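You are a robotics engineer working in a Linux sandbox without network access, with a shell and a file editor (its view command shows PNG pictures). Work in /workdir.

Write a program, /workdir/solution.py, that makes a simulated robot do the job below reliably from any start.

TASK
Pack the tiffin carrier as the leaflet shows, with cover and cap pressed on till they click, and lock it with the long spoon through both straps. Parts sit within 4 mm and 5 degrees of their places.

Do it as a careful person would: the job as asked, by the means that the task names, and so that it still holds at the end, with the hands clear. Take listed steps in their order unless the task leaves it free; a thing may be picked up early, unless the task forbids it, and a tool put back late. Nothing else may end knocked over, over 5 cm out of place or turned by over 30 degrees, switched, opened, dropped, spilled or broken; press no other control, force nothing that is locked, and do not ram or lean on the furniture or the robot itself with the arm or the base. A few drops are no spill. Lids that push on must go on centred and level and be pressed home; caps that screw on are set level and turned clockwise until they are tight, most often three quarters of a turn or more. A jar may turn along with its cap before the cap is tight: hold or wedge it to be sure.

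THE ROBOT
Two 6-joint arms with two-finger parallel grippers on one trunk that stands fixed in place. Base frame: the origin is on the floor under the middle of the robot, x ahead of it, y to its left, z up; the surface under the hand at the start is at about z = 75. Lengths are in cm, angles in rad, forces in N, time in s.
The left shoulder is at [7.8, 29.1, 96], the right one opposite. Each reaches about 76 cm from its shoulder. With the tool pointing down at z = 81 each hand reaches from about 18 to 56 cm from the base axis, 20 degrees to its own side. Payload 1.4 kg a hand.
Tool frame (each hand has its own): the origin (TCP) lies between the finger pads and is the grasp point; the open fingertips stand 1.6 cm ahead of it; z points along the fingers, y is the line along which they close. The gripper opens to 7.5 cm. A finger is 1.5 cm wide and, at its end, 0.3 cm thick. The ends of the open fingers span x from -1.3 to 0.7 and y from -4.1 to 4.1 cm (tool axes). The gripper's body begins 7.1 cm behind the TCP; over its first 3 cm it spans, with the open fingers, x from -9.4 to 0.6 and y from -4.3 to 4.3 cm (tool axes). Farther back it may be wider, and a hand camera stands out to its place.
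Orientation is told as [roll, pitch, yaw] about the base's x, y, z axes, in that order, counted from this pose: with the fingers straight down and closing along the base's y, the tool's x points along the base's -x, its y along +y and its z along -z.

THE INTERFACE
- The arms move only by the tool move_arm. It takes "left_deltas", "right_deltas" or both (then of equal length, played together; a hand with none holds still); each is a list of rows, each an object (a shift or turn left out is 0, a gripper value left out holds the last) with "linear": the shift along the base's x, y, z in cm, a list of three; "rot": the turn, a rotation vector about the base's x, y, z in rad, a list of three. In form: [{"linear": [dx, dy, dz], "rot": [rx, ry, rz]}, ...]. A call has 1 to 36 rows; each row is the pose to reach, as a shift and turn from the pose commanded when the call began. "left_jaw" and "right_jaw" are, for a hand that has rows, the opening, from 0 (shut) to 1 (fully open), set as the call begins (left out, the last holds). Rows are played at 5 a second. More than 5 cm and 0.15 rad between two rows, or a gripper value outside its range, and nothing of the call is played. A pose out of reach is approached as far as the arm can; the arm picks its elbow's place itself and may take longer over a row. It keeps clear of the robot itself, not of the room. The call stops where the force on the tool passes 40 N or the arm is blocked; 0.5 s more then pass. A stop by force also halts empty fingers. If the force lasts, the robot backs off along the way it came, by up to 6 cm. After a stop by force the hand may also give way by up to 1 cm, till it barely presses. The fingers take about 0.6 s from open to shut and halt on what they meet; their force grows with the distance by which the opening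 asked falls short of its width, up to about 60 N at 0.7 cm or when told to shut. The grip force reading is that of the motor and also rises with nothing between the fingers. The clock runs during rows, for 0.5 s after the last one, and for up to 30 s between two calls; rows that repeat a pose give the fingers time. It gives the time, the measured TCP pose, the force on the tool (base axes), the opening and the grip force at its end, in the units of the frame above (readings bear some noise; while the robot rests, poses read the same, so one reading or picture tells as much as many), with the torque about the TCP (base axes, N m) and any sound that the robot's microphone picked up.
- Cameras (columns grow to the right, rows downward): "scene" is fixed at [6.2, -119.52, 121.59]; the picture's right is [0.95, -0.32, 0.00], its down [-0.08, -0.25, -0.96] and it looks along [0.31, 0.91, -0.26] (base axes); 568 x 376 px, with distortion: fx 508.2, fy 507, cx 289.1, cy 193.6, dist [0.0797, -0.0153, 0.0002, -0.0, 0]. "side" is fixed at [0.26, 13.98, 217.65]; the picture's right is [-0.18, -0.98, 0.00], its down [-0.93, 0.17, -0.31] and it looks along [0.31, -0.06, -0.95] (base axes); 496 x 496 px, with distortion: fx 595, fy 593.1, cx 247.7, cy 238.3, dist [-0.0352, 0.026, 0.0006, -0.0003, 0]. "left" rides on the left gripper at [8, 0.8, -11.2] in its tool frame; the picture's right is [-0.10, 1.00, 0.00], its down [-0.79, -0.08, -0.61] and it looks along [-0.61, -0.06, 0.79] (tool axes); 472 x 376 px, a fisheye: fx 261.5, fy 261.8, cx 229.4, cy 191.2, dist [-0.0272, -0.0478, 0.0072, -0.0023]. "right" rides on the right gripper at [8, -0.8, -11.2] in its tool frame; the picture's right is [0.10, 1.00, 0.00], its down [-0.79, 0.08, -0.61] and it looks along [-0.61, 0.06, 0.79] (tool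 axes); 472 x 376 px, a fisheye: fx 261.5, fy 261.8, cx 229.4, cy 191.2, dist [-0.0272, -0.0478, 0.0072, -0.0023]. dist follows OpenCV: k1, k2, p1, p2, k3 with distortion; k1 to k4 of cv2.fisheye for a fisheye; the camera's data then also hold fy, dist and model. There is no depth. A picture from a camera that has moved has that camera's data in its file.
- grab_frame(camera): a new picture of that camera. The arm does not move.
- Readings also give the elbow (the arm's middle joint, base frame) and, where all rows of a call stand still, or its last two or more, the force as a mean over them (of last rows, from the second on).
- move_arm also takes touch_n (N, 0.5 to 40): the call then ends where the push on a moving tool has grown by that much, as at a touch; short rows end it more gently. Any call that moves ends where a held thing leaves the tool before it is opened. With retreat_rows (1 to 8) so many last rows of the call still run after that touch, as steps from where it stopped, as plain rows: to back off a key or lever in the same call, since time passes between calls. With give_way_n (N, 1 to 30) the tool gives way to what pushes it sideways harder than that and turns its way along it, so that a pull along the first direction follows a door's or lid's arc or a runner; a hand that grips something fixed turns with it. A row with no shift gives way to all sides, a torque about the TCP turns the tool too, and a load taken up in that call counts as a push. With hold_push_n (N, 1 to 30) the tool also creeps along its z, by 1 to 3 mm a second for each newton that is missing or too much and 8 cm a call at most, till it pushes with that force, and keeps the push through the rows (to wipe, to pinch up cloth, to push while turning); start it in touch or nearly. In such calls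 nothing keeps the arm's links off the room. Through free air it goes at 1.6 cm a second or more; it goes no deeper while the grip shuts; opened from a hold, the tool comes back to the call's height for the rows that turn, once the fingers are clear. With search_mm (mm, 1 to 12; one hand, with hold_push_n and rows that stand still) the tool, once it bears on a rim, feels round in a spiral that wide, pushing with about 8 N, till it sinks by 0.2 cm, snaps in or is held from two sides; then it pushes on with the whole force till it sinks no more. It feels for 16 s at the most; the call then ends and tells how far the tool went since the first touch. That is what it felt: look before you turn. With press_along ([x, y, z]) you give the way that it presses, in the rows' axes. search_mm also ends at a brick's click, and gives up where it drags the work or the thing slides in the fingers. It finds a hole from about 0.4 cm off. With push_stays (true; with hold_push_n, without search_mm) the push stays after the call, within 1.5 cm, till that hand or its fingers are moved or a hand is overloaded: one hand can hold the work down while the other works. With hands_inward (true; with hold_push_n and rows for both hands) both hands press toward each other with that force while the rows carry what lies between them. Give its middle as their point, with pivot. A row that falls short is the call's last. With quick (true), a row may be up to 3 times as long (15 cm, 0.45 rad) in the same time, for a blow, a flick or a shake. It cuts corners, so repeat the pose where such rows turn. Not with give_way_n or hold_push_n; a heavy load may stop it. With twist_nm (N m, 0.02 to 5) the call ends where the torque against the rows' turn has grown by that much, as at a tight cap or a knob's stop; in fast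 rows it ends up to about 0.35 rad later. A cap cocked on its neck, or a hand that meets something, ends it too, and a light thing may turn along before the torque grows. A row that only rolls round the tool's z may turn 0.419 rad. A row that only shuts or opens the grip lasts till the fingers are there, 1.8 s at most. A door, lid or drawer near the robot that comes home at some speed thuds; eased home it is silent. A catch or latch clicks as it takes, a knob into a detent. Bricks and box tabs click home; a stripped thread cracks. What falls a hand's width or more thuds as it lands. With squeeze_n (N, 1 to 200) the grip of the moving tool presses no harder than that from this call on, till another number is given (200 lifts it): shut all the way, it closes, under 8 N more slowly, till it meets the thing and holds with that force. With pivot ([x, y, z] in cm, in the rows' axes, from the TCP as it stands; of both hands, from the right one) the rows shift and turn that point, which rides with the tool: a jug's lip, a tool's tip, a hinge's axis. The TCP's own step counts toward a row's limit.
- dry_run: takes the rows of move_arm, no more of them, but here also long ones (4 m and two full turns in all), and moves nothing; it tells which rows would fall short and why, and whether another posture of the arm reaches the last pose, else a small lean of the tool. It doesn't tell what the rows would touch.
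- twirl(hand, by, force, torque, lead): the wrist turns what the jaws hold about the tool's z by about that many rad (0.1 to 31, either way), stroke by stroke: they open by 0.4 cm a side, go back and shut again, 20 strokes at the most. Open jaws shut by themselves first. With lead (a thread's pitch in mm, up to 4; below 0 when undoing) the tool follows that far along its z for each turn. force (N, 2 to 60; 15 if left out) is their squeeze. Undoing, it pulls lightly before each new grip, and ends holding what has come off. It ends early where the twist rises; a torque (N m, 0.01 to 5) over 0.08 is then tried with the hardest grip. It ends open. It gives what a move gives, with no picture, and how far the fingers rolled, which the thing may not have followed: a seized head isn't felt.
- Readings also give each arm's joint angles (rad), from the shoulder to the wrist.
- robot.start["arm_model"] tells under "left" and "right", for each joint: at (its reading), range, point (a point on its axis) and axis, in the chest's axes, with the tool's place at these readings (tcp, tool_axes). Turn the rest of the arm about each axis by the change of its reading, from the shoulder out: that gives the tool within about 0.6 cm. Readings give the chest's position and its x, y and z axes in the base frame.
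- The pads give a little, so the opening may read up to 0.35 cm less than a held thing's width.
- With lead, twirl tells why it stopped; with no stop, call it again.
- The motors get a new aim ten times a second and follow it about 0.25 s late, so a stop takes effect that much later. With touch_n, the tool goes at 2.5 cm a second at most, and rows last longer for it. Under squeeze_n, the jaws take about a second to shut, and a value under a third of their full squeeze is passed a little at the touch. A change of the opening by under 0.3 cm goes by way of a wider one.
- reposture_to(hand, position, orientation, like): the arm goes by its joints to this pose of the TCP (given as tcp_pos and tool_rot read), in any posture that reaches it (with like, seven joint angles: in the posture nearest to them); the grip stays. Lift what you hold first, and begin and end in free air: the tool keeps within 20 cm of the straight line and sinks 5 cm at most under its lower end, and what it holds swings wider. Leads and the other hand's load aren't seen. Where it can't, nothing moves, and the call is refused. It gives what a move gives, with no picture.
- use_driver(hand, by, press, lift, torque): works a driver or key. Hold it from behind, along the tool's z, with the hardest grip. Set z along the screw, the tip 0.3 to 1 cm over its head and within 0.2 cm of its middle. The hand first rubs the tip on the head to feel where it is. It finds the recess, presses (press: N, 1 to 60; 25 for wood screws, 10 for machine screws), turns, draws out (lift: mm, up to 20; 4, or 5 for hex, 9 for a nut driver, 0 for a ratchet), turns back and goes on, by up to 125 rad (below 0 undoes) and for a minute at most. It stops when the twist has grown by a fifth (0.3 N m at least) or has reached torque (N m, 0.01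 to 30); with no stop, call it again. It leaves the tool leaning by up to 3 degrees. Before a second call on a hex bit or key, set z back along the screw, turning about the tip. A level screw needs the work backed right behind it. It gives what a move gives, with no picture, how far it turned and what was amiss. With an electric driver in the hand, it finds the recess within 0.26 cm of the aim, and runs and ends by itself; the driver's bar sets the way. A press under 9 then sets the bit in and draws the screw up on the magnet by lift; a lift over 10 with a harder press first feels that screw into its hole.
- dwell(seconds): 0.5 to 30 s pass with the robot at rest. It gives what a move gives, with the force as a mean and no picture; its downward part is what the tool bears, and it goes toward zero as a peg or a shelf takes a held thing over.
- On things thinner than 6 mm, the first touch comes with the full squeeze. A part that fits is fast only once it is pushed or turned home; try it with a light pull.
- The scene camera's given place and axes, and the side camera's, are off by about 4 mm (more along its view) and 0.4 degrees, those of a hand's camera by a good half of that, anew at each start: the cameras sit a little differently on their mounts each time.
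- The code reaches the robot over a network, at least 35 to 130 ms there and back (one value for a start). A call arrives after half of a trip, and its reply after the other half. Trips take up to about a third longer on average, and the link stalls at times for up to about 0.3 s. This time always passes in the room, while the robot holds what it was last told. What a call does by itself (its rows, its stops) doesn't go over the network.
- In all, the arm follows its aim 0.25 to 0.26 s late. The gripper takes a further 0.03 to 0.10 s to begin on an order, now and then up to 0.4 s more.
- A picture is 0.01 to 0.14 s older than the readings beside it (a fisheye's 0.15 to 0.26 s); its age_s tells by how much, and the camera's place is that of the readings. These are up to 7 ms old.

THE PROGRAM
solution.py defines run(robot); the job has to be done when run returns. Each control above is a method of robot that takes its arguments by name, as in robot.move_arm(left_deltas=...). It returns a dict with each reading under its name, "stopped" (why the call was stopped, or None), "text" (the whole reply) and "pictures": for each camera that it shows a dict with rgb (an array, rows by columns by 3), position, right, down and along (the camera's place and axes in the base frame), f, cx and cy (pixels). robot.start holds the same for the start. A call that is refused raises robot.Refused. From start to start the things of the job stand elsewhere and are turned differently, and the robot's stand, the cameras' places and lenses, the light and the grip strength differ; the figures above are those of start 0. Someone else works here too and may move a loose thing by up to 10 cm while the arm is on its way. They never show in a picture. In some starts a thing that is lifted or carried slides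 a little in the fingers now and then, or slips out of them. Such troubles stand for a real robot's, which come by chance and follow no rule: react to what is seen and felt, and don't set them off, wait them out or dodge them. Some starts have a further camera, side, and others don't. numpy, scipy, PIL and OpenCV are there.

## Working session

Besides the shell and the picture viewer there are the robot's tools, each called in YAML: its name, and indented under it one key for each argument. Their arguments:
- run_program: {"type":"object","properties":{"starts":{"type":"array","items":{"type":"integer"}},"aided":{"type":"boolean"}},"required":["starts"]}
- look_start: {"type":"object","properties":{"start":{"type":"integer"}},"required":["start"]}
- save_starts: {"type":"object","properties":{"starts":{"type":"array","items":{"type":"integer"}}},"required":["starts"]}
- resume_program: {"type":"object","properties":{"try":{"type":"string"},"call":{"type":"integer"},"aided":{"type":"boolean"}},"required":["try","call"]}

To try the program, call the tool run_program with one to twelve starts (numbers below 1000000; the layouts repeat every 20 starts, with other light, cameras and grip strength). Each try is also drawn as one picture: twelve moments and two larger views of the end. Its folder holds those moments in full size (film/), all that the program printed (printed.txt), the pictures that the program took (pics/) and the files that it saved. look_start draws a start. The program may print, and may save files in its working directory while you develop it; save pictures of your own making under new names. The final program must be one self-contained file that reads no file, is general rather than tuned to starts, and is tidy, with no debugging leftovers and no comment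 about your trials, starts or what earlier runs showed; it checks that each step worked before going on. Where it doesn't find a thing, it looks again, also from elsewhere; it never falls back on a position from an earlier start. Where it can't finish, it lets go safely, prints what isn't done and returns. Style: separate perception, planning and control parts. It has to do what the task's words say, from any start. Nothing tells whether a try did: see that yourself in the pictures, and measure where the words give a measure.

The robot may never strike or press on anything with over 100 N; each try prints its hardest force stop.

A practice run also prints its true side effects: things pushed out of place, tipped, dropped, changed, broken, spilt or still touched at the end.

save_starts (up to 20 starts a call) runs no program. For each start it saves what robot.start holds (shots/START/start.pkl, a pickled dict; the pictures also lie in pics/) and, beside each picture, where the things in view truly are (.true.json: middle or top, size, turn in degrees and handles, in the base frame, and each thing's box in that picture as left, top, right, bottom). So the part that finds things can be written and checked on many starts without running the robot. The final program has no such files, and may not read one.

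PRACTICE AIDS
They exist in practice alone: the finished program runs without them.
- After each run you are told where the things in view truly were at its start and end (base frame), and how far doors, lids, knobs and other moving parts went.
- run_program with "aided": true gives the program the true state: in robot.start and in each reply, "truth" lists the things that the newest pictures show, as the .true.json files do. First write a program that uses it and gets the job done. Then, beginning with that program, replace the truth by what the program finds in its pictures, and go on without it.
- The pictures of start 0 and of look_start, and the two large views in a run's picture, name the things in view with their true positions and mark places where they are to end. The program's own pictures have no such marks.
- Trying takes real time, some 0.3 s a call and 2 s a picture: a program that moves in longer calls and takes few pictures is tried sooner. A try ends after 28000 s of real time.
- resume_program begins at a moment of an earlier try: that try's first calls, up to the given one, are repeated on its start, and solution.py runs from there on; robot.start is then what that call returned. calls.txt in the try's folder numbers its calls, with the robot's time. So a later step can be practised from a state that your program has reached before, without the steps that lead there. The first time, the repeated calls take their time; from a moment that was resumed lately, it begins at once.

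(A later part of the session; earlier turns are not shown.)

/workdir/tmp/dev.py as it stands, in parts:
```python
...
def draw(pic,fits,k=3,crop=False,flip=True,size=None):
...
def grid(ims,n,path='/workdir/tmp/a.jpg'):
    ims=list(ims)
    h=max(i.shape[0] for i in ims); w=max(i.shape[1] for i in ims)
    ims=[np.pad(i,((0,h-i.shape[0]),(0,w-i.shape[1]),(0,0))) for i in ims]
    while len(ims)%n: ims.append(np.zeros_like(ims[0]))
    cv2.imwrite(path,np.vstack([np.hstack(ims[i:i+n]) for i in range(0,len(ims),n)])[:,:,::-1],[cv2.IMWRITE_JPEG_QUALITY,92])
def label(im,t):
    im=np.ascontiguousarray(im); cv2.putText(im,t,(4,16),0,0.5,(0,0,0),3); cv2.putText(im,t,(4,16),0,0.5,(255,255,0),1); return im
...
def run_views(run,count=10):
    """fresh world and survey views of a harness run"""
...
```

```bash
cd /workdir; cat src/g_find.py; cat src/m_watch.py
```

```text
# ======================================================================================
# Perception 4: searching whole pictures for a thing, and testing each lead in all views.
# ======================================================================================

def edge_field(rgb, seen, blur, faint=0.05):
    """A picture's edges as complex numbers of doubled direction; a faint one counts half."""
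    log = np.log(rgb + 25)
    slope = cv2.Sobel(log, -1, 0, 1, scale=0.25) + 1j * cv2.Sobel(log, -1, 1, 0, scale=0.25)
    doubled = (slope * slope).mean(-1)
    field = doubled / (np.abs(doubled) + faint ** 2) * seen
    return (cv2.GaussianBlur(field.real, (0, 0), blur) + 1j * cv2.GaussianBlur(field.imag, (0, 0), blur)).astype(np.complex64)


class Layer:
    """A picture laid onto a level plane."""

    def __init__(self, picture, camera, z, step, nearer=0.0):
        self.picture, self.step = picture, step
        self.places = np.stack(np.meshgrid(np.arange(14, 74, step), camera[1, 3] + np.arange(-42, 42, step), [z], indexing='ij'), -1)[:, :, 0]
        self.rays = self.places - camera[:3, 3]
        pixels = picture.project((self.rays - nearer * unit(self.rays * (1, 1, 0))) @ camera[:3, :3])
        self.seen = picture.holds(pixels) & (np.linalg.norm(self.rays, axis=-1) < -3.2 * self.rays[..., 2])
        self.rgb = np.maximum(picture.sample(pixels, picture.smooth), 0)

    def edges(self, blur):
        return edge_field(self.rgb, self.seen, blur)

    def colour(self, patch):
        return (patch.likeness(self.picture.tones(self.rgb)) * self.seen).astype(np.float32)

    def uprights(self):
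        """Edges that run toward the point under the camera, as those of upright things do."""
        across = -np.exp(-2j * np.arctan2(self.rays[..., 1], self.rays[..., 0]))
        return cv2.dilate((self.edges(0.7) * across).real.astype(np.float32), np.ones((3, 3)))


def gathered(field, offsets, factors):
    """At each place, the mean of the field at some offsets (in cells) from it."""
    offsets = np.rint(offsets[:, :2]).astype(int)
    pad = np.abs(offsets).max()
    padded, (rows, columns) = np.pad(field, pad), field.shape
    total = sum(f * padded[i:i + rows, j:j + columns] for (i, j), f in zip(offsets + pad, factors))
    return total.real / len(offsets)


def leads_in(picture, camera, name, top, floor, allowed):
    """The two likeliest poses of a thing, known by its topmost part, at allowed places; in the camera's axes, each with a score."""
    shape, step = SHAPES[top], 0.6 if name in BOARDS else 0.3
    points, normals = shape.sketch
    level = floor + (seat_height(top) - seat_height(name) if top != name else 0)
    layer = Layer(picture, camera, level + points[0, 2], step)
    edges = layer.edges(1.3 if name in BOARDS else 0.7)
    patches = [patch for patch in shape.patches if patch.normals[0, 2] > 0.5]
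    colours = [Layer(picture, camera, level + patch.points[0, 2], step).colour(patch) for patch in patches]

    def score_at(yaw):
        R = turn(Z * yaw).T / step
        factors = np.exp(-2j * (np.arctan2(normals[:, 1], normals[:, 0]) + yaw)).astype(np.complex64)
        score = np.maximum(gathered(edges, points @ R, factors), 0)
        for patch, colour in zip(patches, colours):
            score *= gathered(colour, patch.points @ R, itertools.repeat(1))
        return score

    if name == 'frame':
        plate, yaws = cv2.dilate(score_at(0), np.ones((3, 3))), np.arange(0, np.pi, 0.1)
        straps = np.mean([Layer(picture, camera, TABLE + z, step).uprights() for z in np.arange(2, 14, 2.2)], 0)
        offsets = [turn(Z * yaw)[:, 0] * np.mean(STRAP_FACES) / step for yaw in yaws]
        scores = [plate * np.minimum(gathered(straps, o[None], [1]), gathered(straps, -o[None], [1])) for o in offsets]
    else:
        yaws = np.arange(0, np.pi if name in BOARDS else 2 * np.pi if name == 'spoon' else 0.01, 0.07)
        scores = [score_at(yaw) for yaw in yaws]
    best, headings, leads = np.max(scores, 0) * allowed(layer.places), np.argmax(scores, 0), []
    if name in TINS:
        best *= 0.4 + cv2.blur(Layer(picture, camera, floor + 1.2, step, TIN_RADIUS).colour(shape.patches[-1]), (3, 3))
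    for _ in range(2):
        cell = np.unravel_index(np.argmax(best), best.shape)
        place = layer.places[cell]
        leads.append((float(best[cell]), inverse(camera) @ upright((place[0], place[1], floor), yaws[headings[cell]])))
        best[np.linalg.norm(layer.places - place, axis=-1) < (15 if name in BOARDS else 3)] = 0
    return leads


def tumbled_leads(picture, camera, name, middles, attitudes):
    """The likeliest poses of a round part that has its middle at one of some places and one of some attitudes; as above."""
    shape, to_camera, leads = SHAPES[name], inverse(camera), []
    edges = edge_field(picture.rgb, 1, 1.2, 0.02)
    colours = [patch.likeness(picture.tones(picture.smooth)) for patch in shape.patches]
    middles = apply(to_camera, middles)
    middles = middles[picture.holds(picture.project(middles), 12)]
    cells = np.unique(np.round(unit(middles) / 0.25), axis=0, return_inverse=True)[1].ravel()
    for group in (middles[cells == cell] for cell in np.unique(cells)):
        centre, pixels = group.mean(0), picture.project(group)
        sizes = np.linalg.norm(centre) / np.linalg.norm(group, axis=1)[:, None, None]

        def under(image, relative, points):
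            at = pixels[:, None] + sizes * (picture.project(apply(relative, points)) - picture.project(centre))
            return image[tuple(np.clip(np.rint(at[..., 1 - i]).astype(int), 0, image.shape[i] - 1) for i in (0, 1))]
        for attitude in attitudes:
            relative = pose(centre, to_camera[:3, :3] @ attitude) @ pose(-Z * HEIGHTS[name] / 2)
            eye = inverse(relative)[:3, 3]
            outline = shape.edges(eye)[::2]
            along = np.subtract(*(picture.project(apply(relative, outline.points + step * outline.along)) for step in (0.01, 0)))
            turned = -np.exp(-2j * np.arctan2(along[:, 0], along[:, 1])) * outline.weight
            score = np.maximum((under(edges, relative, outline.points) @ turned).real, 0) / (outline.weight.sum() + 8)
            facing = [patch.facing(eye) for patch in shape.patches]
            score *= np.min([under(colour, relative, patch.points[seen]).mean(1) for colour, patch, seen
                             in zip(colours, shape.patches, facing) if seen.any()], 0)
            leads.append((float(score.max()), shifted(relative, group[np.argmax(score)] - centre)))
    fits = [(fit_shape(picture, shape, relative, spread_of(0.2, 0.2, 0.08, 0.001)), relative) for _, relative in foremost(leads, 20)]
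    leads = [(fit.share() * min(1.0, picture.likeness(shape, fit.relative) / 0.4), relative) for fit, relative in fits if fit]
    return [(score, relative @ side) for score, relative in foremost(leads, 2) for side in (np.eye(4), overturn(name))]


def foremost(leads, count):
    return sorted(leads, key=lambda lead: -lead[0])[:count]


def attitudes_at(*tilts):
    """Turns that tip the upright axis by these angles, toward all sides."""
    return [turn(tilt * side) for tilt in tilts for side in ring(1, 0, max(1, round(16 * np.sin(tilt))))]


GOOD, LIKELY, SURE = 0.55, 0.15, 0.55


def agreement(fit):
    """From 0 to 1: how well a fit's edges agree with the picture and its pose with what was expected."""
    return 0.0 if fit is None else fit.share() * min(1.0, 25 / (fit.surprise + 1e-9))


def quality(fit):
    """The same, counting the colours too."""
    return 0.0 if fit is None else agreement(fit) * min(1.0, fit.likeness / 0.4)


def take_in(world, view, name, least):
    """Fits a thing where it is expected and accepts the fit if it agrees well enough."""
    fit = world.fit(view, name)
    if agreement(fit) > least:
        world.accept(view, name, fit)
    return fit


def hollowness(picture, relative, hidden):
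    """For a cap that faces the camera in this pose: above zero if it shows the inner rim and the dark inner wall of its hollow side."""
    eye, out = inverse(relative)[:3, 3], ring(1, 0, 32)
    spokes = apply(relative, out[out @ unit(eye * (1, 1, 0)) < 0.3, None] * np.linspace(1.0, 2.0, 11)[:, None] + Z * CAP_HEIGHT)
    pixels = picture.project(spokes)
    seen = (picture.holds(pixels) & ~hidden(spokes.reshape(-1, 3)).reshape(spokes.shape[:2])).all(1)
    light = np.log(np.maximum(picture.sample(pixels)[..., 0], 0) + 12)
    shade = np.minimum(light[:, :3].mean(1, keepdims=True), np.maximum.accumulate(light[:, ::-1], 1)[:, ::-1]) - light
    wall = min(np.median(shade[seen, 3:].max(1)) / 0.04 - 1, 2.5) * seen.mean() if seen.any() else 0.0
    fit = fit_shape(picture, SHAPES['cap'], relative @ overturn('cap'), spread_of(0.1, 0.1, 0.03, 0.001), hidden)
    rim = (fit.share(EARS) - 0.44) * np.sum(fit.scan.edges.group == EARS) / 7 if fit and np.linalg.norm(eye) < 32 else 0.0
    return wall + rim


def right_way_round(world, views):
    """How much the views speak for the cap lying as it is thought to."""
    world, votes = world.copy(), 0.0
    for view in views:
        world.assume(view.postures)
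        fit = world.fit(view, 'cap')
        facing = unit(inverse(fit.relative)[:3, 3])[2] if agreement(fit) > GOOD else 0.0
        if abs(facing) > 0.45:
            relative = fit.relative if facing > 0 else fit.relative @ overturn('cap')
            votes -= facing * hollowness(view.picture, relative, world.hider(view.hand, 'cap'))
    return votes


class Finder:
    MOST_LEADS = 10

    def __init__(self, world):
        self.world = world

    def find(self, name, views, near=None, least=LIKELY):
        """Takes over the result of a search if enough speaks for it; tells whether so."""
        evidence, found = self.search(name, views, near)
        if evidence > least:
            self.world.adopt(found)
        return evidence > least

    def search(self, name, views, near=None, dropped=False, seen=0):
        """Searches the views, beyond some already seen, for a thing, if need be only around a place.
        Returns the evidence that all views give for the best find, and the world with it."""
        world, best, most, explained = self.world, None, 0.0, []
        top = world.topmost(name) if name in world.local else name
        inside = dropped and self.in_carrier(name, world.pose(name)[:3, 3], 7)
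        leads = self._leads(views[seen:], leads_in, [(name, top, *ground) for ground in self._grounds(name, near, inside)])
        if dropped and name in ROLLING:
            leads += self._leads(views[seen:], tumbled_leads, [(name, *lair) for lair in self._lairs(name, near, inside)])
        for view, relative in leads:
            if sum(self._same(trial, name, view, relative) for trial in explained) >= 2:
                continue
            trial = world.copy()
            evidence = self._test(trial, name, top, view, relative, views)
            if evidence > 0.5:
                explained.append(trial)
            if evidence > most and (name in world.local or name != 'spoon' or trial.over_boards(spines(name, trial.pose(name)[None])).min() > 2):
                best, most = trial, evidence
        if best is not None:
            if dropped and name == 'cap' and right_way_round(best, views) < 0:
                best.revise(name, overturn(name))
            best.settle(name)
            best.assume(self.world.postures)
        return most, best

    def _leads(self, views, search, cases):
        world, leads = self.world.copy(), []
        for view, case in itertools.product(views, cases):
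            world.assume(view.postures)
            leads += [(score, view, relative) for score, relative in search(view.picture, world.camera(view.hand), *case) if score > 0.02]
        return [lead[1:] for lead in foremost(leads, self.MOST_LEADS)]

    def in_carrier(self, name, places, margin=0):
        """Whether a part at each place would be in or on the carrier, which has to be ready for it."""
        world = self.world
        ready = name in SEATS and all(world.parent.get(part) == SEATS[part][0] for part in ORDER[:ORDER.index(name)])
        reach = 8 if name == 'spoon' else 4.5 if name in ROLLING else 3
        return ready & (np.linalg.norm(places[..., :2] - world.pose('frame')[:2, 3], axis=-1) < reach + margin)

    def _grounds(self, name, near, inside):
        """The heights at which a thing may stand, each with a test of the places where it may."""
        floors = [0 if name in BOARDS else SPOON_REST if name == 'spoon' else BOARD / 2] + [0.75] * (name == 'spoon' and near is not None)
        grounds = [(TABLE + floor, functools.partial(self._allowed, name, near)) for floor in floors]
        if inside:
            seat = self.world.pose('frame')[2, 3] + seat_height(name)
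            highest = STRAP_TOP - TIN_EARS[0] - seat_height(name) if name in TINS else 0 if name == 'spoon' else 2
            grounds += [(seat + rise, functools.partial(self.in_carrier, name)) for rise in np.arange(0, highest + 1, 2)]
        return grounds

    def _lairs(self, name, near, inside):
        """Where the middle of a part may be that lies on its side, on its head, or anyhow in the top tin; each with those attitudes."""
        world, frame = self.world, self.world.pose('frame')[:3, 3]
        places = corners(np.arange(18, 74, 0.4), np.arange(-64, 64, 0.4), (TABLE,))
        places = places[np.linalg.norm(places - frame, axis=1) > PLATE_RADIUS]
        if near is not None:
            places = places[np.linalg.norm(places[:, :2] - near[:2], axis=1) < 22]
        places[:, 2] += BOARD * (world.over_boards(places) > 0)
        lairs = [(places + Z * RADII[name], attitudes_at(np.pi / 2)), (places + Z * HEIGHTS[name] / 2, attitudes_at(np.pi))]
        if inside:
            places = frame + corners(*[np.arange(-4, 4.1, 0.35)] * 2, seat_height('bread') + np.arange(1.0, 5.1, 0.6))
            lairs.append((places[self.in_carrier(name, places)], attitudes_at(*np.arange(1, 9) * np.pi / 8)))
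        return lairs

    def _allowed(self, name, near, places):
        world = self.world
        allowed = np.ones(places.shape[:-1], bool)
        for other in world.local:
            rivals = (other in BOARDS) == (name in BOARDS) if near is None else name == 'frame' and other in EARED
            if rivals and other not in ('spoon', name) and world.parent[other] is None:
                allowed &= np.linalg.norm(places[..., :2] - world.pose(other)[:2, 3], axis=-1) > RADII.get(other, 15)
        if name in BOARDS:
            return allowed
        if near is not None:
            return (np.linalg.norm(places[..., :2] - near[:2], axis=-1) < 20) & (world.beyond_boards(places) < 7)
        return allowed & (world.over_boards(places) > 2 if name == 'spoon' and name not in world.local else world.beyond_boards(places) < 4.5)

    @staticmethod
    def _same(trial, name, view, relative):
        trial.assume(view.postures)
        apart = trial.camera(view.hand) @ relative - trial.pose(name)
        return np.linalg.norm(apart[:2, 3]) < 3.5 and np.linalg.norm(apart[:3, 2]) < 0.5

    def _test(self, trial, name, top, view, relative, views):
        """Takes a lead for true and sums up how much the views speak for or against it."""
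        trial.assume(view.postures)
        place = trial.camera(view.hand) @ relative
        trial.put(name, place, self._doubt(trial, name, place))
        trial.tell(view.hand, name, inverse(trial.pose(view.hand)) @ place, (0.9, 0.9, 1.5, 1, 1, 0.15))
        if name in EARED or name == 'frame':
            self._turn_to_ears(trial, name, view)
        elif tilt_of(place) > 0.2:
            trial.settle(name)
        evidence = 0.0
        for other in sorted(views, key=lambda v: np.linalg.norm(v.picture.given[:3, 3] - place[:3, 3]) * (v is not view)):
            trial.assume(other.postures)
            for part in dict.fromkeys((top, name)):
                fit = trial.fit(other, part)
                if quality(fit) > GOOD:
                    trial.accept(other, part, fit)
                elif other is view and part == top:
                    return 0.0
                if fit is not None:
                    merit = 2 * (quality(fit) - 0.72) if name == 'spoon' else quality(fit) - 0.48
                    evidence += merit * min(2 if name in ROLLING else 1, fit.scan.weight.sum() / 40)
        return evidence

    @staticmethod
    def _doubt(world, name, place):
        rest = world.rest_pose(name, place)
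        if tilt_of(place) > 0.2:
            return spread_of(10, 10, 0.25, 0.001)
        if name in BOARDS:
            return spread_of(10, 0.02, 0.001, 1)
        if name == 'spoon':
            return spread_of(10, 0.05, 0.005, 1) if abs(place[2, 3] - TABLE - SPOON_REST) < 0.1 else spread_of(10, 0.5, 0.08, 1)
        level = rest is not None and abs(rest[2, 3] - place[2, 3]) < 0.6
        return spread_of(10, 0.5 if place[2, 3] < TABLE + 1 else 0.9, 0.02 if level else 0.2, 0.001 if name in ROUND else 1)

    @staticmethod
    def _turn_to_ears(trial, name, view):
        fit = trial.fit(view, name)
        if fit is None:
            return
        hidden, spread = trial.hider(view.hand, name), spread_of(0.1, 0.1, 0.015, 0.12)
        fits = [fit_shape(view.picture, SHAPES[name], fit.relative @ upright((0, 0, 0), yaw), spread, hidden)
                for yaw in np.arange(12) * np.pi / 12]
        best = max(filter(None, fits), key=lambda f: f.share() + f.share(EARS), default=fit)
        trial.revise(name, upright((0, 0, 0), yaw_of(inverse(trial.pose(name)) @ trial.camera(view.hand) @ best.relative)))


# ======================================================================================
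# Control 3: keeping track of the things.
# ======================================================================================

SURVEY = [(24, 46, 103, 0.2, 0.12), (36, 38, 102, 0.0, 0.5), (26, 20, 103, 0.1, 0.1), (35, 10, 102, -0.15, 0.5), (27, 6, 102, -0.6, 0.15)]
HIDDEN = -1.0
SEARCH_ORDER = BOARDS + ('lid', 'cap', 'dal', 'rice', 'bread', 'cover', 'pot', 'frame', 'spoon')


def survey_pose(hand, x, y, z, yaw, lean):
    side = 1 if hand == 'left' else -1
    return pose((x, side * y, z), tool_axes(side * yaw, lean))


class Watch:
    def __init__(self, rig):
        self.rig, self.world, self.planner, self.finder = rig, rig.world, rig.planner, Finder(rig.world)
        self.lost, self.surveys = set(), 0

    def park(self, hand):
        target = survey_pose(hand, *SURVEY[0])
        if np.linalg.norm((self.world.pose(hand) - target)[:3, 3]) > 5:
            self.rig.travel(hand, target)

    def survey(self):
        """Views of the whole work place from high above it, each time from a little elsewhere."""
        views, shift = [], (0, 3, -3)[self.surveys % 3]
        self.surveys += 1
        self.rig.sweep('right', survey_pose('right', *SURVEY[0]))
        for hand, stops in (('left', SURVEY[::-1]), ('right', SURVEY)):
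            for x, y, z, yaw, lean in stops:
                self.rig.sweep(hand, survey_pose(hand, x + shift, y, z, yaw, lean + 0.03 * shift))
                views.append(self.rig.look(hand))
        return views

    def discover(self):
        views = []
        for _ in range(3):
            views += self.survey()
            for name in SEARCH_ORDER:
                if name not in self.world.local and not self.finder.find(name, views) and name in BOARDS:
                    break
            if len(self.world.local) == len(SEARCH_ORDER):
                self.planner.fixtures = apply(self.world.pose('spoon'), SPOON_RESTS)
                return
            self.rig.sweep('right', survey_pose('right', *SURVEY[0]))
        raise Trouble('not found: ' + ', '.join(name for name in SEARCH_ORDER if name not in self.world.local))

    def track(self, view, name):
        """Fits a thing, after the top tier if it is the frame, where it is expected or near there if that is plainly better.
        Returns the agreement of each part."""
        tiers = [part for part in EARED if self.world.parent[part] == name and part not in self.lost]
        parts, best = tiers[-1:] + [name], None
        for size in (0, 0.25, 0.8):
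            trial = self.world.copy()
            trial.shake(name, size)
            fits = [take_in(trial, view, part, GOOD) for part in parts]
            count = sum(fit.count for fit in fits if fit)
            value = sum(agreement(fit) * fit.count for fit in fits if fit) / max(count, 1)
            if best is None or (value > max(best[0], 0.68) and count > 0.7 * best[1]):
                best = value + 0.06 + 4 / max(count, 1), count, trial, fits
            if best[0] > (0.88 if tiers else 0.94) or self.world.parent[name] not in (None, *HANDS):
                break
        self.world.adopt(best[2])
        return {part: agreement(fit) if fit else HIDDEN for part, fit in zip(parts, best[3])}

    def observe(self, view, names):
        """Follows the named things closely and the others as far as they agree; returns the agreements of the named ones."""
        world, agreements = self.world, {}
        for name in names:
            if name not in agreements:
                agreements = {**self.track(view, name), **agreements}
        for name in [name for name in world.local if name not in agreements and name not in self.lost]:
            fit = take_in(world, view, name, 0.7)
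            if fit and fit.share() < 0.4 and fit.count > 60 and world.parent[name] is None and name not in BOARDS + ('frame',):
                if not self.finder.find(name, [view], world.pose(name)[:3, 3], 0.3):
                    self.lost.add(name)
        return [agreements[name] for name in names]

    def glance(self, hands, *names):
        """Looks with these hands; returns the best agreement of each named thing."""
        return dict(zip(names, np.max([self.observe(self.rig.look(hand), names) for hand in hands], 0)))

    def views_of(self, point, distance, count, taken=()):
        """Views of a point from different sides, one after the other, by the nearer free hand first."""
        free = [hand for hand in HANDS if not self.world.children(hand)]
        for hand in sorted(free, key=lambda h: np.linalg.norm(self.world.kinematics[h].base - point)):
            if other_hand(hand) in free:
                self.park(other_hand(hand))
            for tool in self.planner.viewpoints(hand, point, distance, count, taken):
                route = self.rig.plan(hand, tool)
                if route is not None:
                    self.rig.drive(hand, route)
                    yield self.rig.look(hand)

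    def locate(self, name):
        """Looks for a thing that is not where it was: around there, then wherever it seems to be, and all over. Tells whether it was found."""
        world, views = self.world, []
        place = point = world.pose(name)[:3, 3]
        for attempt in range(6):
            high, seen, evidence, found = name == 'frame' or self.finder.in_carrier(name, point), len(views), 0.0, None
            for view in self.views_of(np.append(point[:2], TABLE + 6 * high), 34 if name == 'frame' else 26, 2, views):
                views.append(view)
                self.observe(view, [])
                if len(views) > 1:
                    evidence, found = self.finder.search(name, views, point, True, max(seen, len(views) - 3))
                    if evidence > SURE:
                        world.adopt(found)
                        return True
                    if evidence > LIKELY and np.linalg.norm((found.pose(name)[:3, 3] - point)[:2]) > 5:
                        break
            if attempt == 2 and not world.held():
                for hand in HANDS:
                    self.park(hand)
                views += self.survey()
                evidence = 0.0
            evidence, found = max((evidence, found), self.finder.search(name, views, None, True, seen), key=lambda result: result[0])
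            point = found.pose(name)[:3, 3] if evidence > LIKELY else place + 10 * turn(Z * 2.1 * attempt)[0]
        if evidence > LIKELY:
            world.adopt(found)
        return evidence > LIKELY

    def catch_up(self):
        """Finds the lost things again, the frame first; the loose ones can wait while a hand is full."""
        for name in sorted(self.lost, key=lambda name: name != 'frame'):
            if name == 'frame' or not self.world.held():
                if not self.locate(name):
                    raise Trouble('the %s was not found' % name)
                self.lost.discard(name)
                if name != 'frame' and self.world.pose(name)[2, 3] > TABLE + 0.1 and self.finder.in_carrier(name, self.world.pose(name)[:3, 3]):
                    self.world.attach(name, SEATS[name][0])
```

```bash
cd /workdir; export OMP_NUM_THREADS=1 OPENBLAS_NUM_THREADS=1; cat > tmp/y1.py <<'E'
from dev import *
W,views=run_views('041_start64',10)
ims=[label(draw(v.picture,[],k=1),v.hand+str(i)) for i,v in enumerate(views)]
grid(ims,4)
E
cd tmp; python y1.py; cat ../runs/041_start64/printed.txt | tail -20; cat ../src/c_models.py
```

```text
Stopped: not found: board2, lid, cap, dal, rice, bread, cover, pot, frame, spoon
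Not done: dal, cover, rice, bread, pot, cap, lid, spoon


class Patch:
    """Points of one colour: log red/green, log green/blue and log light against white, each with its spread."""

    def __init__(self, points, shade, normals=Z):
        self.points, self.normals = points, np.broadcast_to(normals, points.shape)
        self.mean, self.spread = np.array(shade, np.float32)

    def facing(self, eye):
        return (unit(eye - self.points) * self.normals).sum(1) > 0.45

    def likeness(self, tones):
        return 1 / (1 + np.square((tones - self.mean) / self.spread).sum(-1) ** 2)


class Shape:
    """Outlines to fit, solids that hide, patches to recognise it by, and a flat sketch to search with."""

    def __init__(self, outlines, solids, patches=(), sketch=()):
        self.outlines, self.solids, self.patches, self.sketch = outlines, solids, patches, sketch

    def hides(self, points, eye, margin=-0.02):
        hidden = np.zeros(len(points), bool)
        for solid in self.solids:
            hidden |= solid.hides(points, eye, margin)
        return hidden

    def edges(self, eye):
        edges = Edges.join([outline(eye) for outline in self.outlines])
        return edges[~self.hides(edges.points, eye)]


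# Each part's origin is the middle of its underside, with x through its ears or straps.
TINS, BOARDS = ('dal', 'rice', 'bread'), ('board1', 'board2')
TABLE, BOARD, BOARD_HALF = 75.0, 0.8, np.array([16, 11.5])
TIN_RADIUS, TIN_HEIGHT, TIN_EARS = 4.77, 4.0, (2.83, 3.41)
LID_RADIUS, LID_EARS, LID_BAR = 4.8, (0.15, 0.7), 3.5
PLATE_RADIUS, PLATE, STRAP_FACES, STRAP_HALF, STRAP_TOP, SLOT = 5.0, 0.3, (5.49, 5.76), 0.86, 15.22, (13.42, 14.04)
COVER_RADIUS, COVER_HEIGHT, KNOB_RADIUS, KNOB_TOP = 4.45, 0.41, 0.87, 1.39
CAP_RADIUS, CAP_HEIGHT, POT_RADIUS, POT_HEIGHT, RING_TOP = 2.1, 0.95, 1.8, 2.55, 0.95
SPOON_REST, SPOON_TIP, BOWL, BOWL_RADII = 2.18, -8.95, np.array([6.8, 0, -0.2]), np.array([2.19, 1.51, 0.35])
SPOON_LYING = pose(Z * 0.37, turn(Y * -0.028))

SHADES = {'dal': [(0.22, 0.85, -0.15), (0.14, 0.45, 0.6)], 'cream': [(0.01, 0.05, 0.03), (0.1, 0.11, 0.5)],
          'orange': [(0.52, 0.6, 0.05), (0.18, 0.32, 0.6)], 'knob': [(-0.38, 0.25, -0.45), (0.28, 0.22, 0.6)],
          'pickle': [(0.5, 0.22, -0.65), (0.36, 0.28, 0.9)], 'steel': [(0.01, 0.02, -0.15), (0.14, 0.16, 0.9)],
          'blue': [(-0.26, -0.36, -0.2), (0.18, 0.18, 0.7)], 'wood': [(0.17, 0.28, -0.1), (0.1, 0.12, 0.6)],
          'green': [(-0.17, 0.3, -0.85), (0.2, 0.28, 0.65)], 'yellow': [(0.12, 0.52, -0.33), (0.16, 0.36, 0.6)],
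          'red': [(0.5, 0.22, -0.62), (0.33, 0.3, 0.65)], 'dim orange': [(0.52, 0.6, -0.4), (0.22, 0.38, 1.0)],
          'mirror': [(0.04, 0.08, -0.35), (0.2, 0.25, 1.1)], 'mirrored floor': [(0.09, 0.15, -0.45), (0.24, 0.34, 1.1)]}


def dots(inner, outer, z):
    return np.vstack([ring(radius, z, 7 + 2 * i) for i, radius in enumerate(np.linspace(inner, outer, 3))])


def round_sketch(radius, z, count=24):
    return ring(radius, z, count), ring(1, 0, count)


def ears(low, high):
    outlines, solids = [], []
    for s in (1, -1):
        def box(x0, x1, y0, y1):
            return corners((s * x0, s * x1), (y0, y1), (low, high))
        style = dict(weight=0.7, group=EARS)
        outlines += [facets(Block(box(4.5, 6.17, -1.3, 1.3)).edges(), 0.22, keep=lambda p: np.abs(p[:, 0]) > 4.9, **style),
                     facets(hole_edges(box(5.35, 5.89, -1, 1), Z), 0.22, crease=1.0, hole=True, **style)]
        solids += [Block(box(*span)) for span in ((4.6, 5.35, -1.3, 1.3), (5.88, 6.17, -1.3, 1.3),
                                                  (4.7, 6.17, 1, 1.3), (4.7, 6.17, -1.3, -1))]
    return outlines, solids


def tin_shape(colour, shade, filling):
    outlines, solids = ears(*TIN_EARS)
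    outlines += [hoop(4.66, TIN_HEIGHT - 0.13, 0.14, 64, colour=DARK),
                 circle(TIN_RADIUS, 0.22, 56, 'near', colour=colour, weight=0.6, group=REST),
                 flanks(TIN_RADIUS, 0.5, 2.6, 5, colour=colour, weight=0.6, group=REST)]
    solids += [Wall(TIN_RADIUS - 0.12, 0.2, TIN_HEIGHT - 0.28), Disc(TIN_RADIUS - 0.15, 0.2)]
    return Shape(outlines, solids, filling + [wall_patch(TIN_RADIUS, (0.9, 1.9), shade)], round_sketch(4.66, TIN_HEIGHT - 0.13))


def lid_shape():
    outlines, solids = ears(*LID_EARS)
    rim = circle(LID_RADIUS, 0.45, 80, colour=BLUE)(Z)
    rim = rim[np.abs(rim.points[:, 1]) > 1.5]
    outlines += [lambda eye: rim, wire(spaced((0, -1.3, LID_BAR), (0, 1.3, LID_BAR), 0.3), Y, 0.39, group=EARS)]
    outlines += [wire(spaced((0, y, 1.5), (0, y, 2.4), 0.3), Z, 0.39, weight=0.4, group=REST) for y in (2.0, -2.0)]
    solids += [Disc(LID_RADIUS - 0.05, 0.45), Disc(3.2, 0.85),
               Block(corners((-0.27, 0.27), (-2.2, 2.2), (LID_BAR - 0.27, LID_BAR + 0.27)))]
    return Shape(outlines, solids, [Patch(dots(2.6, 4.1, 0.9), SHADES['blue'])], round_sketch(LID_RADIUS, 0.45))


def frame_shape():
    top = circle(PLATE_RADIUS, PLATE, 72)(Z)
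    top = top[np.abs(top.points[:, 1]) > 1.0]
    outlines = [lambda eye: top, circle(PLATE_RADIUS, 0, 72, 'near', weight=0.5)]
    solids = [Disc(PLATE_RADIUS - 0.05, PLATE)]
    for s in (1, -1):
        xs, ys = s * np.array(STRAP_FACES), (-STRAP_HALF, STRAP_HALF)
        tip = corners(xs, (-0.39, 0.39), (STRAP_TOP,))
        whole = Block(np.vstack([corners(xs, ys, (0, 14.45)), tip]))
        outlines += [facets(whole.edges(), 0.55, keep=lambda p: (p[:, 2] > 0.4) & (p[:, 2] < 13), group=REST),
                     facets(whole.edges(), 0.22, keep=lambda p: p[:, 2] >= 13, group=EARS),
                     facets(hole_edges(corners(xs, (-0.52, 0.52), SLOT), X), 0.22, crease=0.7, hole=True, group=EARS)]
        solids += [Block(corners(xs, ys, (0, SLOT[0]))), Block(np.vstack([corners(xs, ys, (SLOT[1], 14.45)), tip]))]
        solids += [Block(corners(xs, (t * 0.52, t * STRAP_HALF), (13, 14.3))) for t in (1, -1)]
    return Shape(outlines, solids, [Patch(dots(1, 4, PLATE), SHADES['steel'])], round_sketch(PLATE_RADIUS, PLATE))


def can(radius, low, high, count, **style):
    return [end(radius, high, 1, count, **style), end(radius, low, -1, count, **style), flanks(radius, low + 0.25, high - 0.25, 3, **style)]


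def wall_patch(radius, heights, shade):
    return Patch(np.vstack([ring(radius, z, 28) for z in heights]), SHADES[shade], np.tile(ring(1, 0, 28), (len(heights), 1)))


def cover_shape():
    outlines = can(KNOB_RADIUS, COVER_HEIGHT, KNOB_TOP, 24, colour=GREEN) + [circle(COVER_RADIUS, COVER_HEIGHT, 64, group=REST)]
    solids = [Disc(COVER_RADIUS - 0.05, COVER_HEIGHT - 0.02), Wall(KNOB_RADIUS - 0.05, 0, KNOB_TOP), Disc(KNOB_RADIUS - 0.05, KNOB_TOP - 0.02)]
    patches = [Patch(dots(0.1, 0.5, KNOB_TOP), SHADES['knob']), Patch(dots(2.2, 3.7, COVER_HEIGHT), SHADES['cream'])]
    return Shape(outlines, solids, patches, round_sketch(COVER_RADIUS, COVER_HEIGHT))


def cap_shape():
    outlines = [end(2.05, CAP_HEIGHT, 1, 48, 0.4, colour=ORANGE), end(2.09, 0, -1, 48, colour=ORANGE), flanks(2.09, 0.25, 0.75, 3, colour=ORANGE),
                circle(1.8, 0.01, 44, weight=0.7, group=EARS)]
    solids = [Wall(2.0, 0, CAP_HEIGHT), Disc(2.0, CAP_HEIGHT - 0.02)]
    patches = [Patch(dots(0.4, 1.6, CAP_HEIGHT), SHADES['orange']), Patch(dots(0.4, 1.5, 0), SHADES['dim orange'], -Z),
               wall_patch(CAP_RADIUS, (0.5,), 'dim orange')]
    return Shape(outlines, solids, patches, round_sketch(CAP_RADIUS, 0.6))


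def pot_shape():
    style = dict(weight=0.5, group=REST)
    outlines = [end(POT_RADIUS, POT_HEIGHT - 0.07, 1, 36, **style), end(POT_RADIUS, 0, -1, 36, 0.4, **style),
                flanks(POT_RADIUS, 0.25, POT_HEIGHT - 0.3, 6, **style), from_above(circle(1.65, POT_HEIGHT, 44, colour=RED))]
    solids = [Wall(POT_RADIUS - 0.05, 0, POT_HEIGHT - 0.1), Disc(1.6, 2.0), Disc(POT_RADIUS - 0.05, 0.02)]
    patches = [Patch(dots(0.3, 1.1, POT_HEIGHT), SHADES['pickle']), Patch(dots(0.3, 1.4, 0), SHADES['mirrored floor'], -Z),
               wall_patch(POT_RADIUS, (0.7, 1.8), 'mirror')]
    return Shape(outlines, solids, patches, round_sketch(1.65, POT_HEIGHT))


def spoon_shape():
    def border(z, weight):
        parts = []
        for s in (1, -1):
            tip, shoulder, neck = np.array([(SPOON_TIP, s * 0.16, z), (-8.1, s * 0.375, z), (4.4, s * 0.375, z)])
            parts += [Edges(spaced(shoulder, neck, 0.45), X, s * Y, weight=weight),
                      Edges(spaced(tip, shoulder, 0.2), unit(shoulder - tip), s * Y, weight=weight, group=EARS),
                      Edges(tip[None] * (1, 0.3, 1), Y, -X, weight=weight, group=EARS)]
        return Edges.join(parts)
    upper, lower = border(0.125, 1.0), border(-0.125, 0.3)
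    outlines = [lambda eye: upper, lambda eye: lower[(unit(eye - lower.points) * lower.outward).sum(1) > 0.55],
                ellipsoid(BOWL + Z * 0.2, BOWL_RADII, 36, group=REST)]
    stem = Block(corners((-8.6, 4.8), (-0.3, 0.3), (-0.1, 0.1)))
    bowl = Block(np.vstack([ring(0.93, 0.57, 12), Z * 1.4, -Z * 0.9]) * BOWL_RADII + BOWL)
    patch = Patch(np.vstack([spaced((-8, 0, 0.15), (4, 0, 0.15), 1.0), ring(0.7, 0.35, 10) + BOWL]), SHADES['steel'])
    sides = np.vstack([spaced((-8.4, y, 0), (4.4, y, 0), 1.4) for y in (0.4, -0.4)])
    sketch = (np.vstack([sides, ring(1, 0, 14) * BOWL_RADII + BOWL]),
              np.vstack([np.tile(Y, (len(sides), 1)), unit(ring(1, 0, 14) / BOWL_RADII)]))
    return Shape(outlines, [stem, bowl], [patch], sketch)


def board_shape():
    (a, b), top = BOARD_HALF, BOARD
    slab = Block(corners((-a, a), (-b, b), (0, top)))
    patch = Patch(corners(np.linspace(1 - a, a - 1, 6), np.linspace(1 - b, b - 1, 5), (top,)), SHADES['wood'])
    long = np.vstack([spaced((-a, y, top), (a, y, top), 3.5) for y in (b, -b)])
    short = np.vstack([spaced((x, -b, top), (x, b, top), 3.5) for x in (a, -a)])
    sketch = np.vstack([long, short]), np.vstack([np.tile(Y, (len(long), 1)), np.tile(X, (len(short), 1))])
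    return Shape([facets(slab.edges(), 1.0, crease=0, colour=WOOD)], [slab], [patch], sketch)


SHAPES = {'frame': frame_shape(), 'lid': lid_shape(), 'cover': cover_shape(), 'cap': cap_shape(), 'pot': pot_shape(),
          'dal': tin_shape(GREEN, 'green', [Patch(dots(1, 3, 2.1), SHADES['dal'])]),
          'rice': tin_shape(YELLOW, 'yellow', [Patch(dots(1, 3.3, 2.1), SHADES['cream'])]),
          'bread': tin_shape(RED, 'red', [Patch(dots(0.4, 1.4, 0.4), SHADES['steel'])]),
          'spoon': spoon_shape(), 'board1': board_shape(), 'board2': board_shape()}
RADII = {'frame': PLATE_RADIUS, 'lid': LID_RADIUS, 'cover': COVER_RADIUS, 'cap': CAP_RADIUS, 'pot': POT_RADIUS,
         'spoon': BOWL_RADII[1], **{tin: TIN_RADIUS for tin in TINS}}
HEIGHTS = {'cap': CAP_HEIGHT, 'pot': POT_HEIGHT}
ROUND, ROLLING, EARED, PRESSED = ('cover', 'cap', 'pot'), ('cap', 'pot'), TINS + ('lid',), ('cover', 'cap')
ORDER = ('dal', 'cover', 'rice', 'bread', 'pot', 'cap', 'lid', 'spoon')
SEATS = {'cover': ('dal', (0, 0, 2.3)), 'pot': ('bread', (0, 0, 0.4)), 'cap': ('pot', (0, 0, 1.9)), 'spoon': ('frame', (1.47, 0, sum(SLOT) / 2)),
         **{name: ('frame', (0, 0, 0.4 + level * TIN_HEIGHT)) for level, name in enumerate(EARED)}}


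def seat_height(name):
    """How high over the frame's underside a part belongs."""
    return 0.0 if name == 'frame' else seat_height(SEATS[name][0]) + SEATS[name][1][2]


def overturn(name):
    """The change of pose that stands a cap or pot on its head in the same place."""
    return pose(Z * HEIGHTS[name], turn(X * np.pi))


def hand_solids(opening):
    """The gripper in its own axes: both fingers first, then the rail, the motor, the camera's rod and the camera."""
    return gripper_at(round(opening * 10) / 10)


@functools.lru_cache(None)
def gripper_at(opening):
    solids = []
    for s in (1, -1):
        def level(x, thickness, z):
            return corners((x, 0.7), (s * opening / 2, s * (opening / 2 + thickness)), (z,))
        solids += [Block(np.vstack([level(-0.5, 0.3, 1.6), level(-2.9, 0.9, -1.0)])),
                   Block(np.vstack([level(-2.9, 0.9, -1.0), level(-5.2, 1.8, -3.3), level(-9.4, 2.7, -5.4), level(-9.4, 2.7, -6.4)]))]
    return solids + [Block(corners((-9.5, 0.7), (-4.3, 4.3), (-8.9, -5.6))), Block(corners((-9, -1.6), (-2.9, 2.9), (-11, -8.9))),
                     Block(corners((-7.3, -1.5), (-2.9, 2.9), (-26, -11))), Block(corners((-1.6, 6.5), (-1.2, 1.2), (-12.2, -10.8))),
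                     Block(corners((6.2, 9.8), (-2.2, 2.2), (-12.9, -9.5)))]
```

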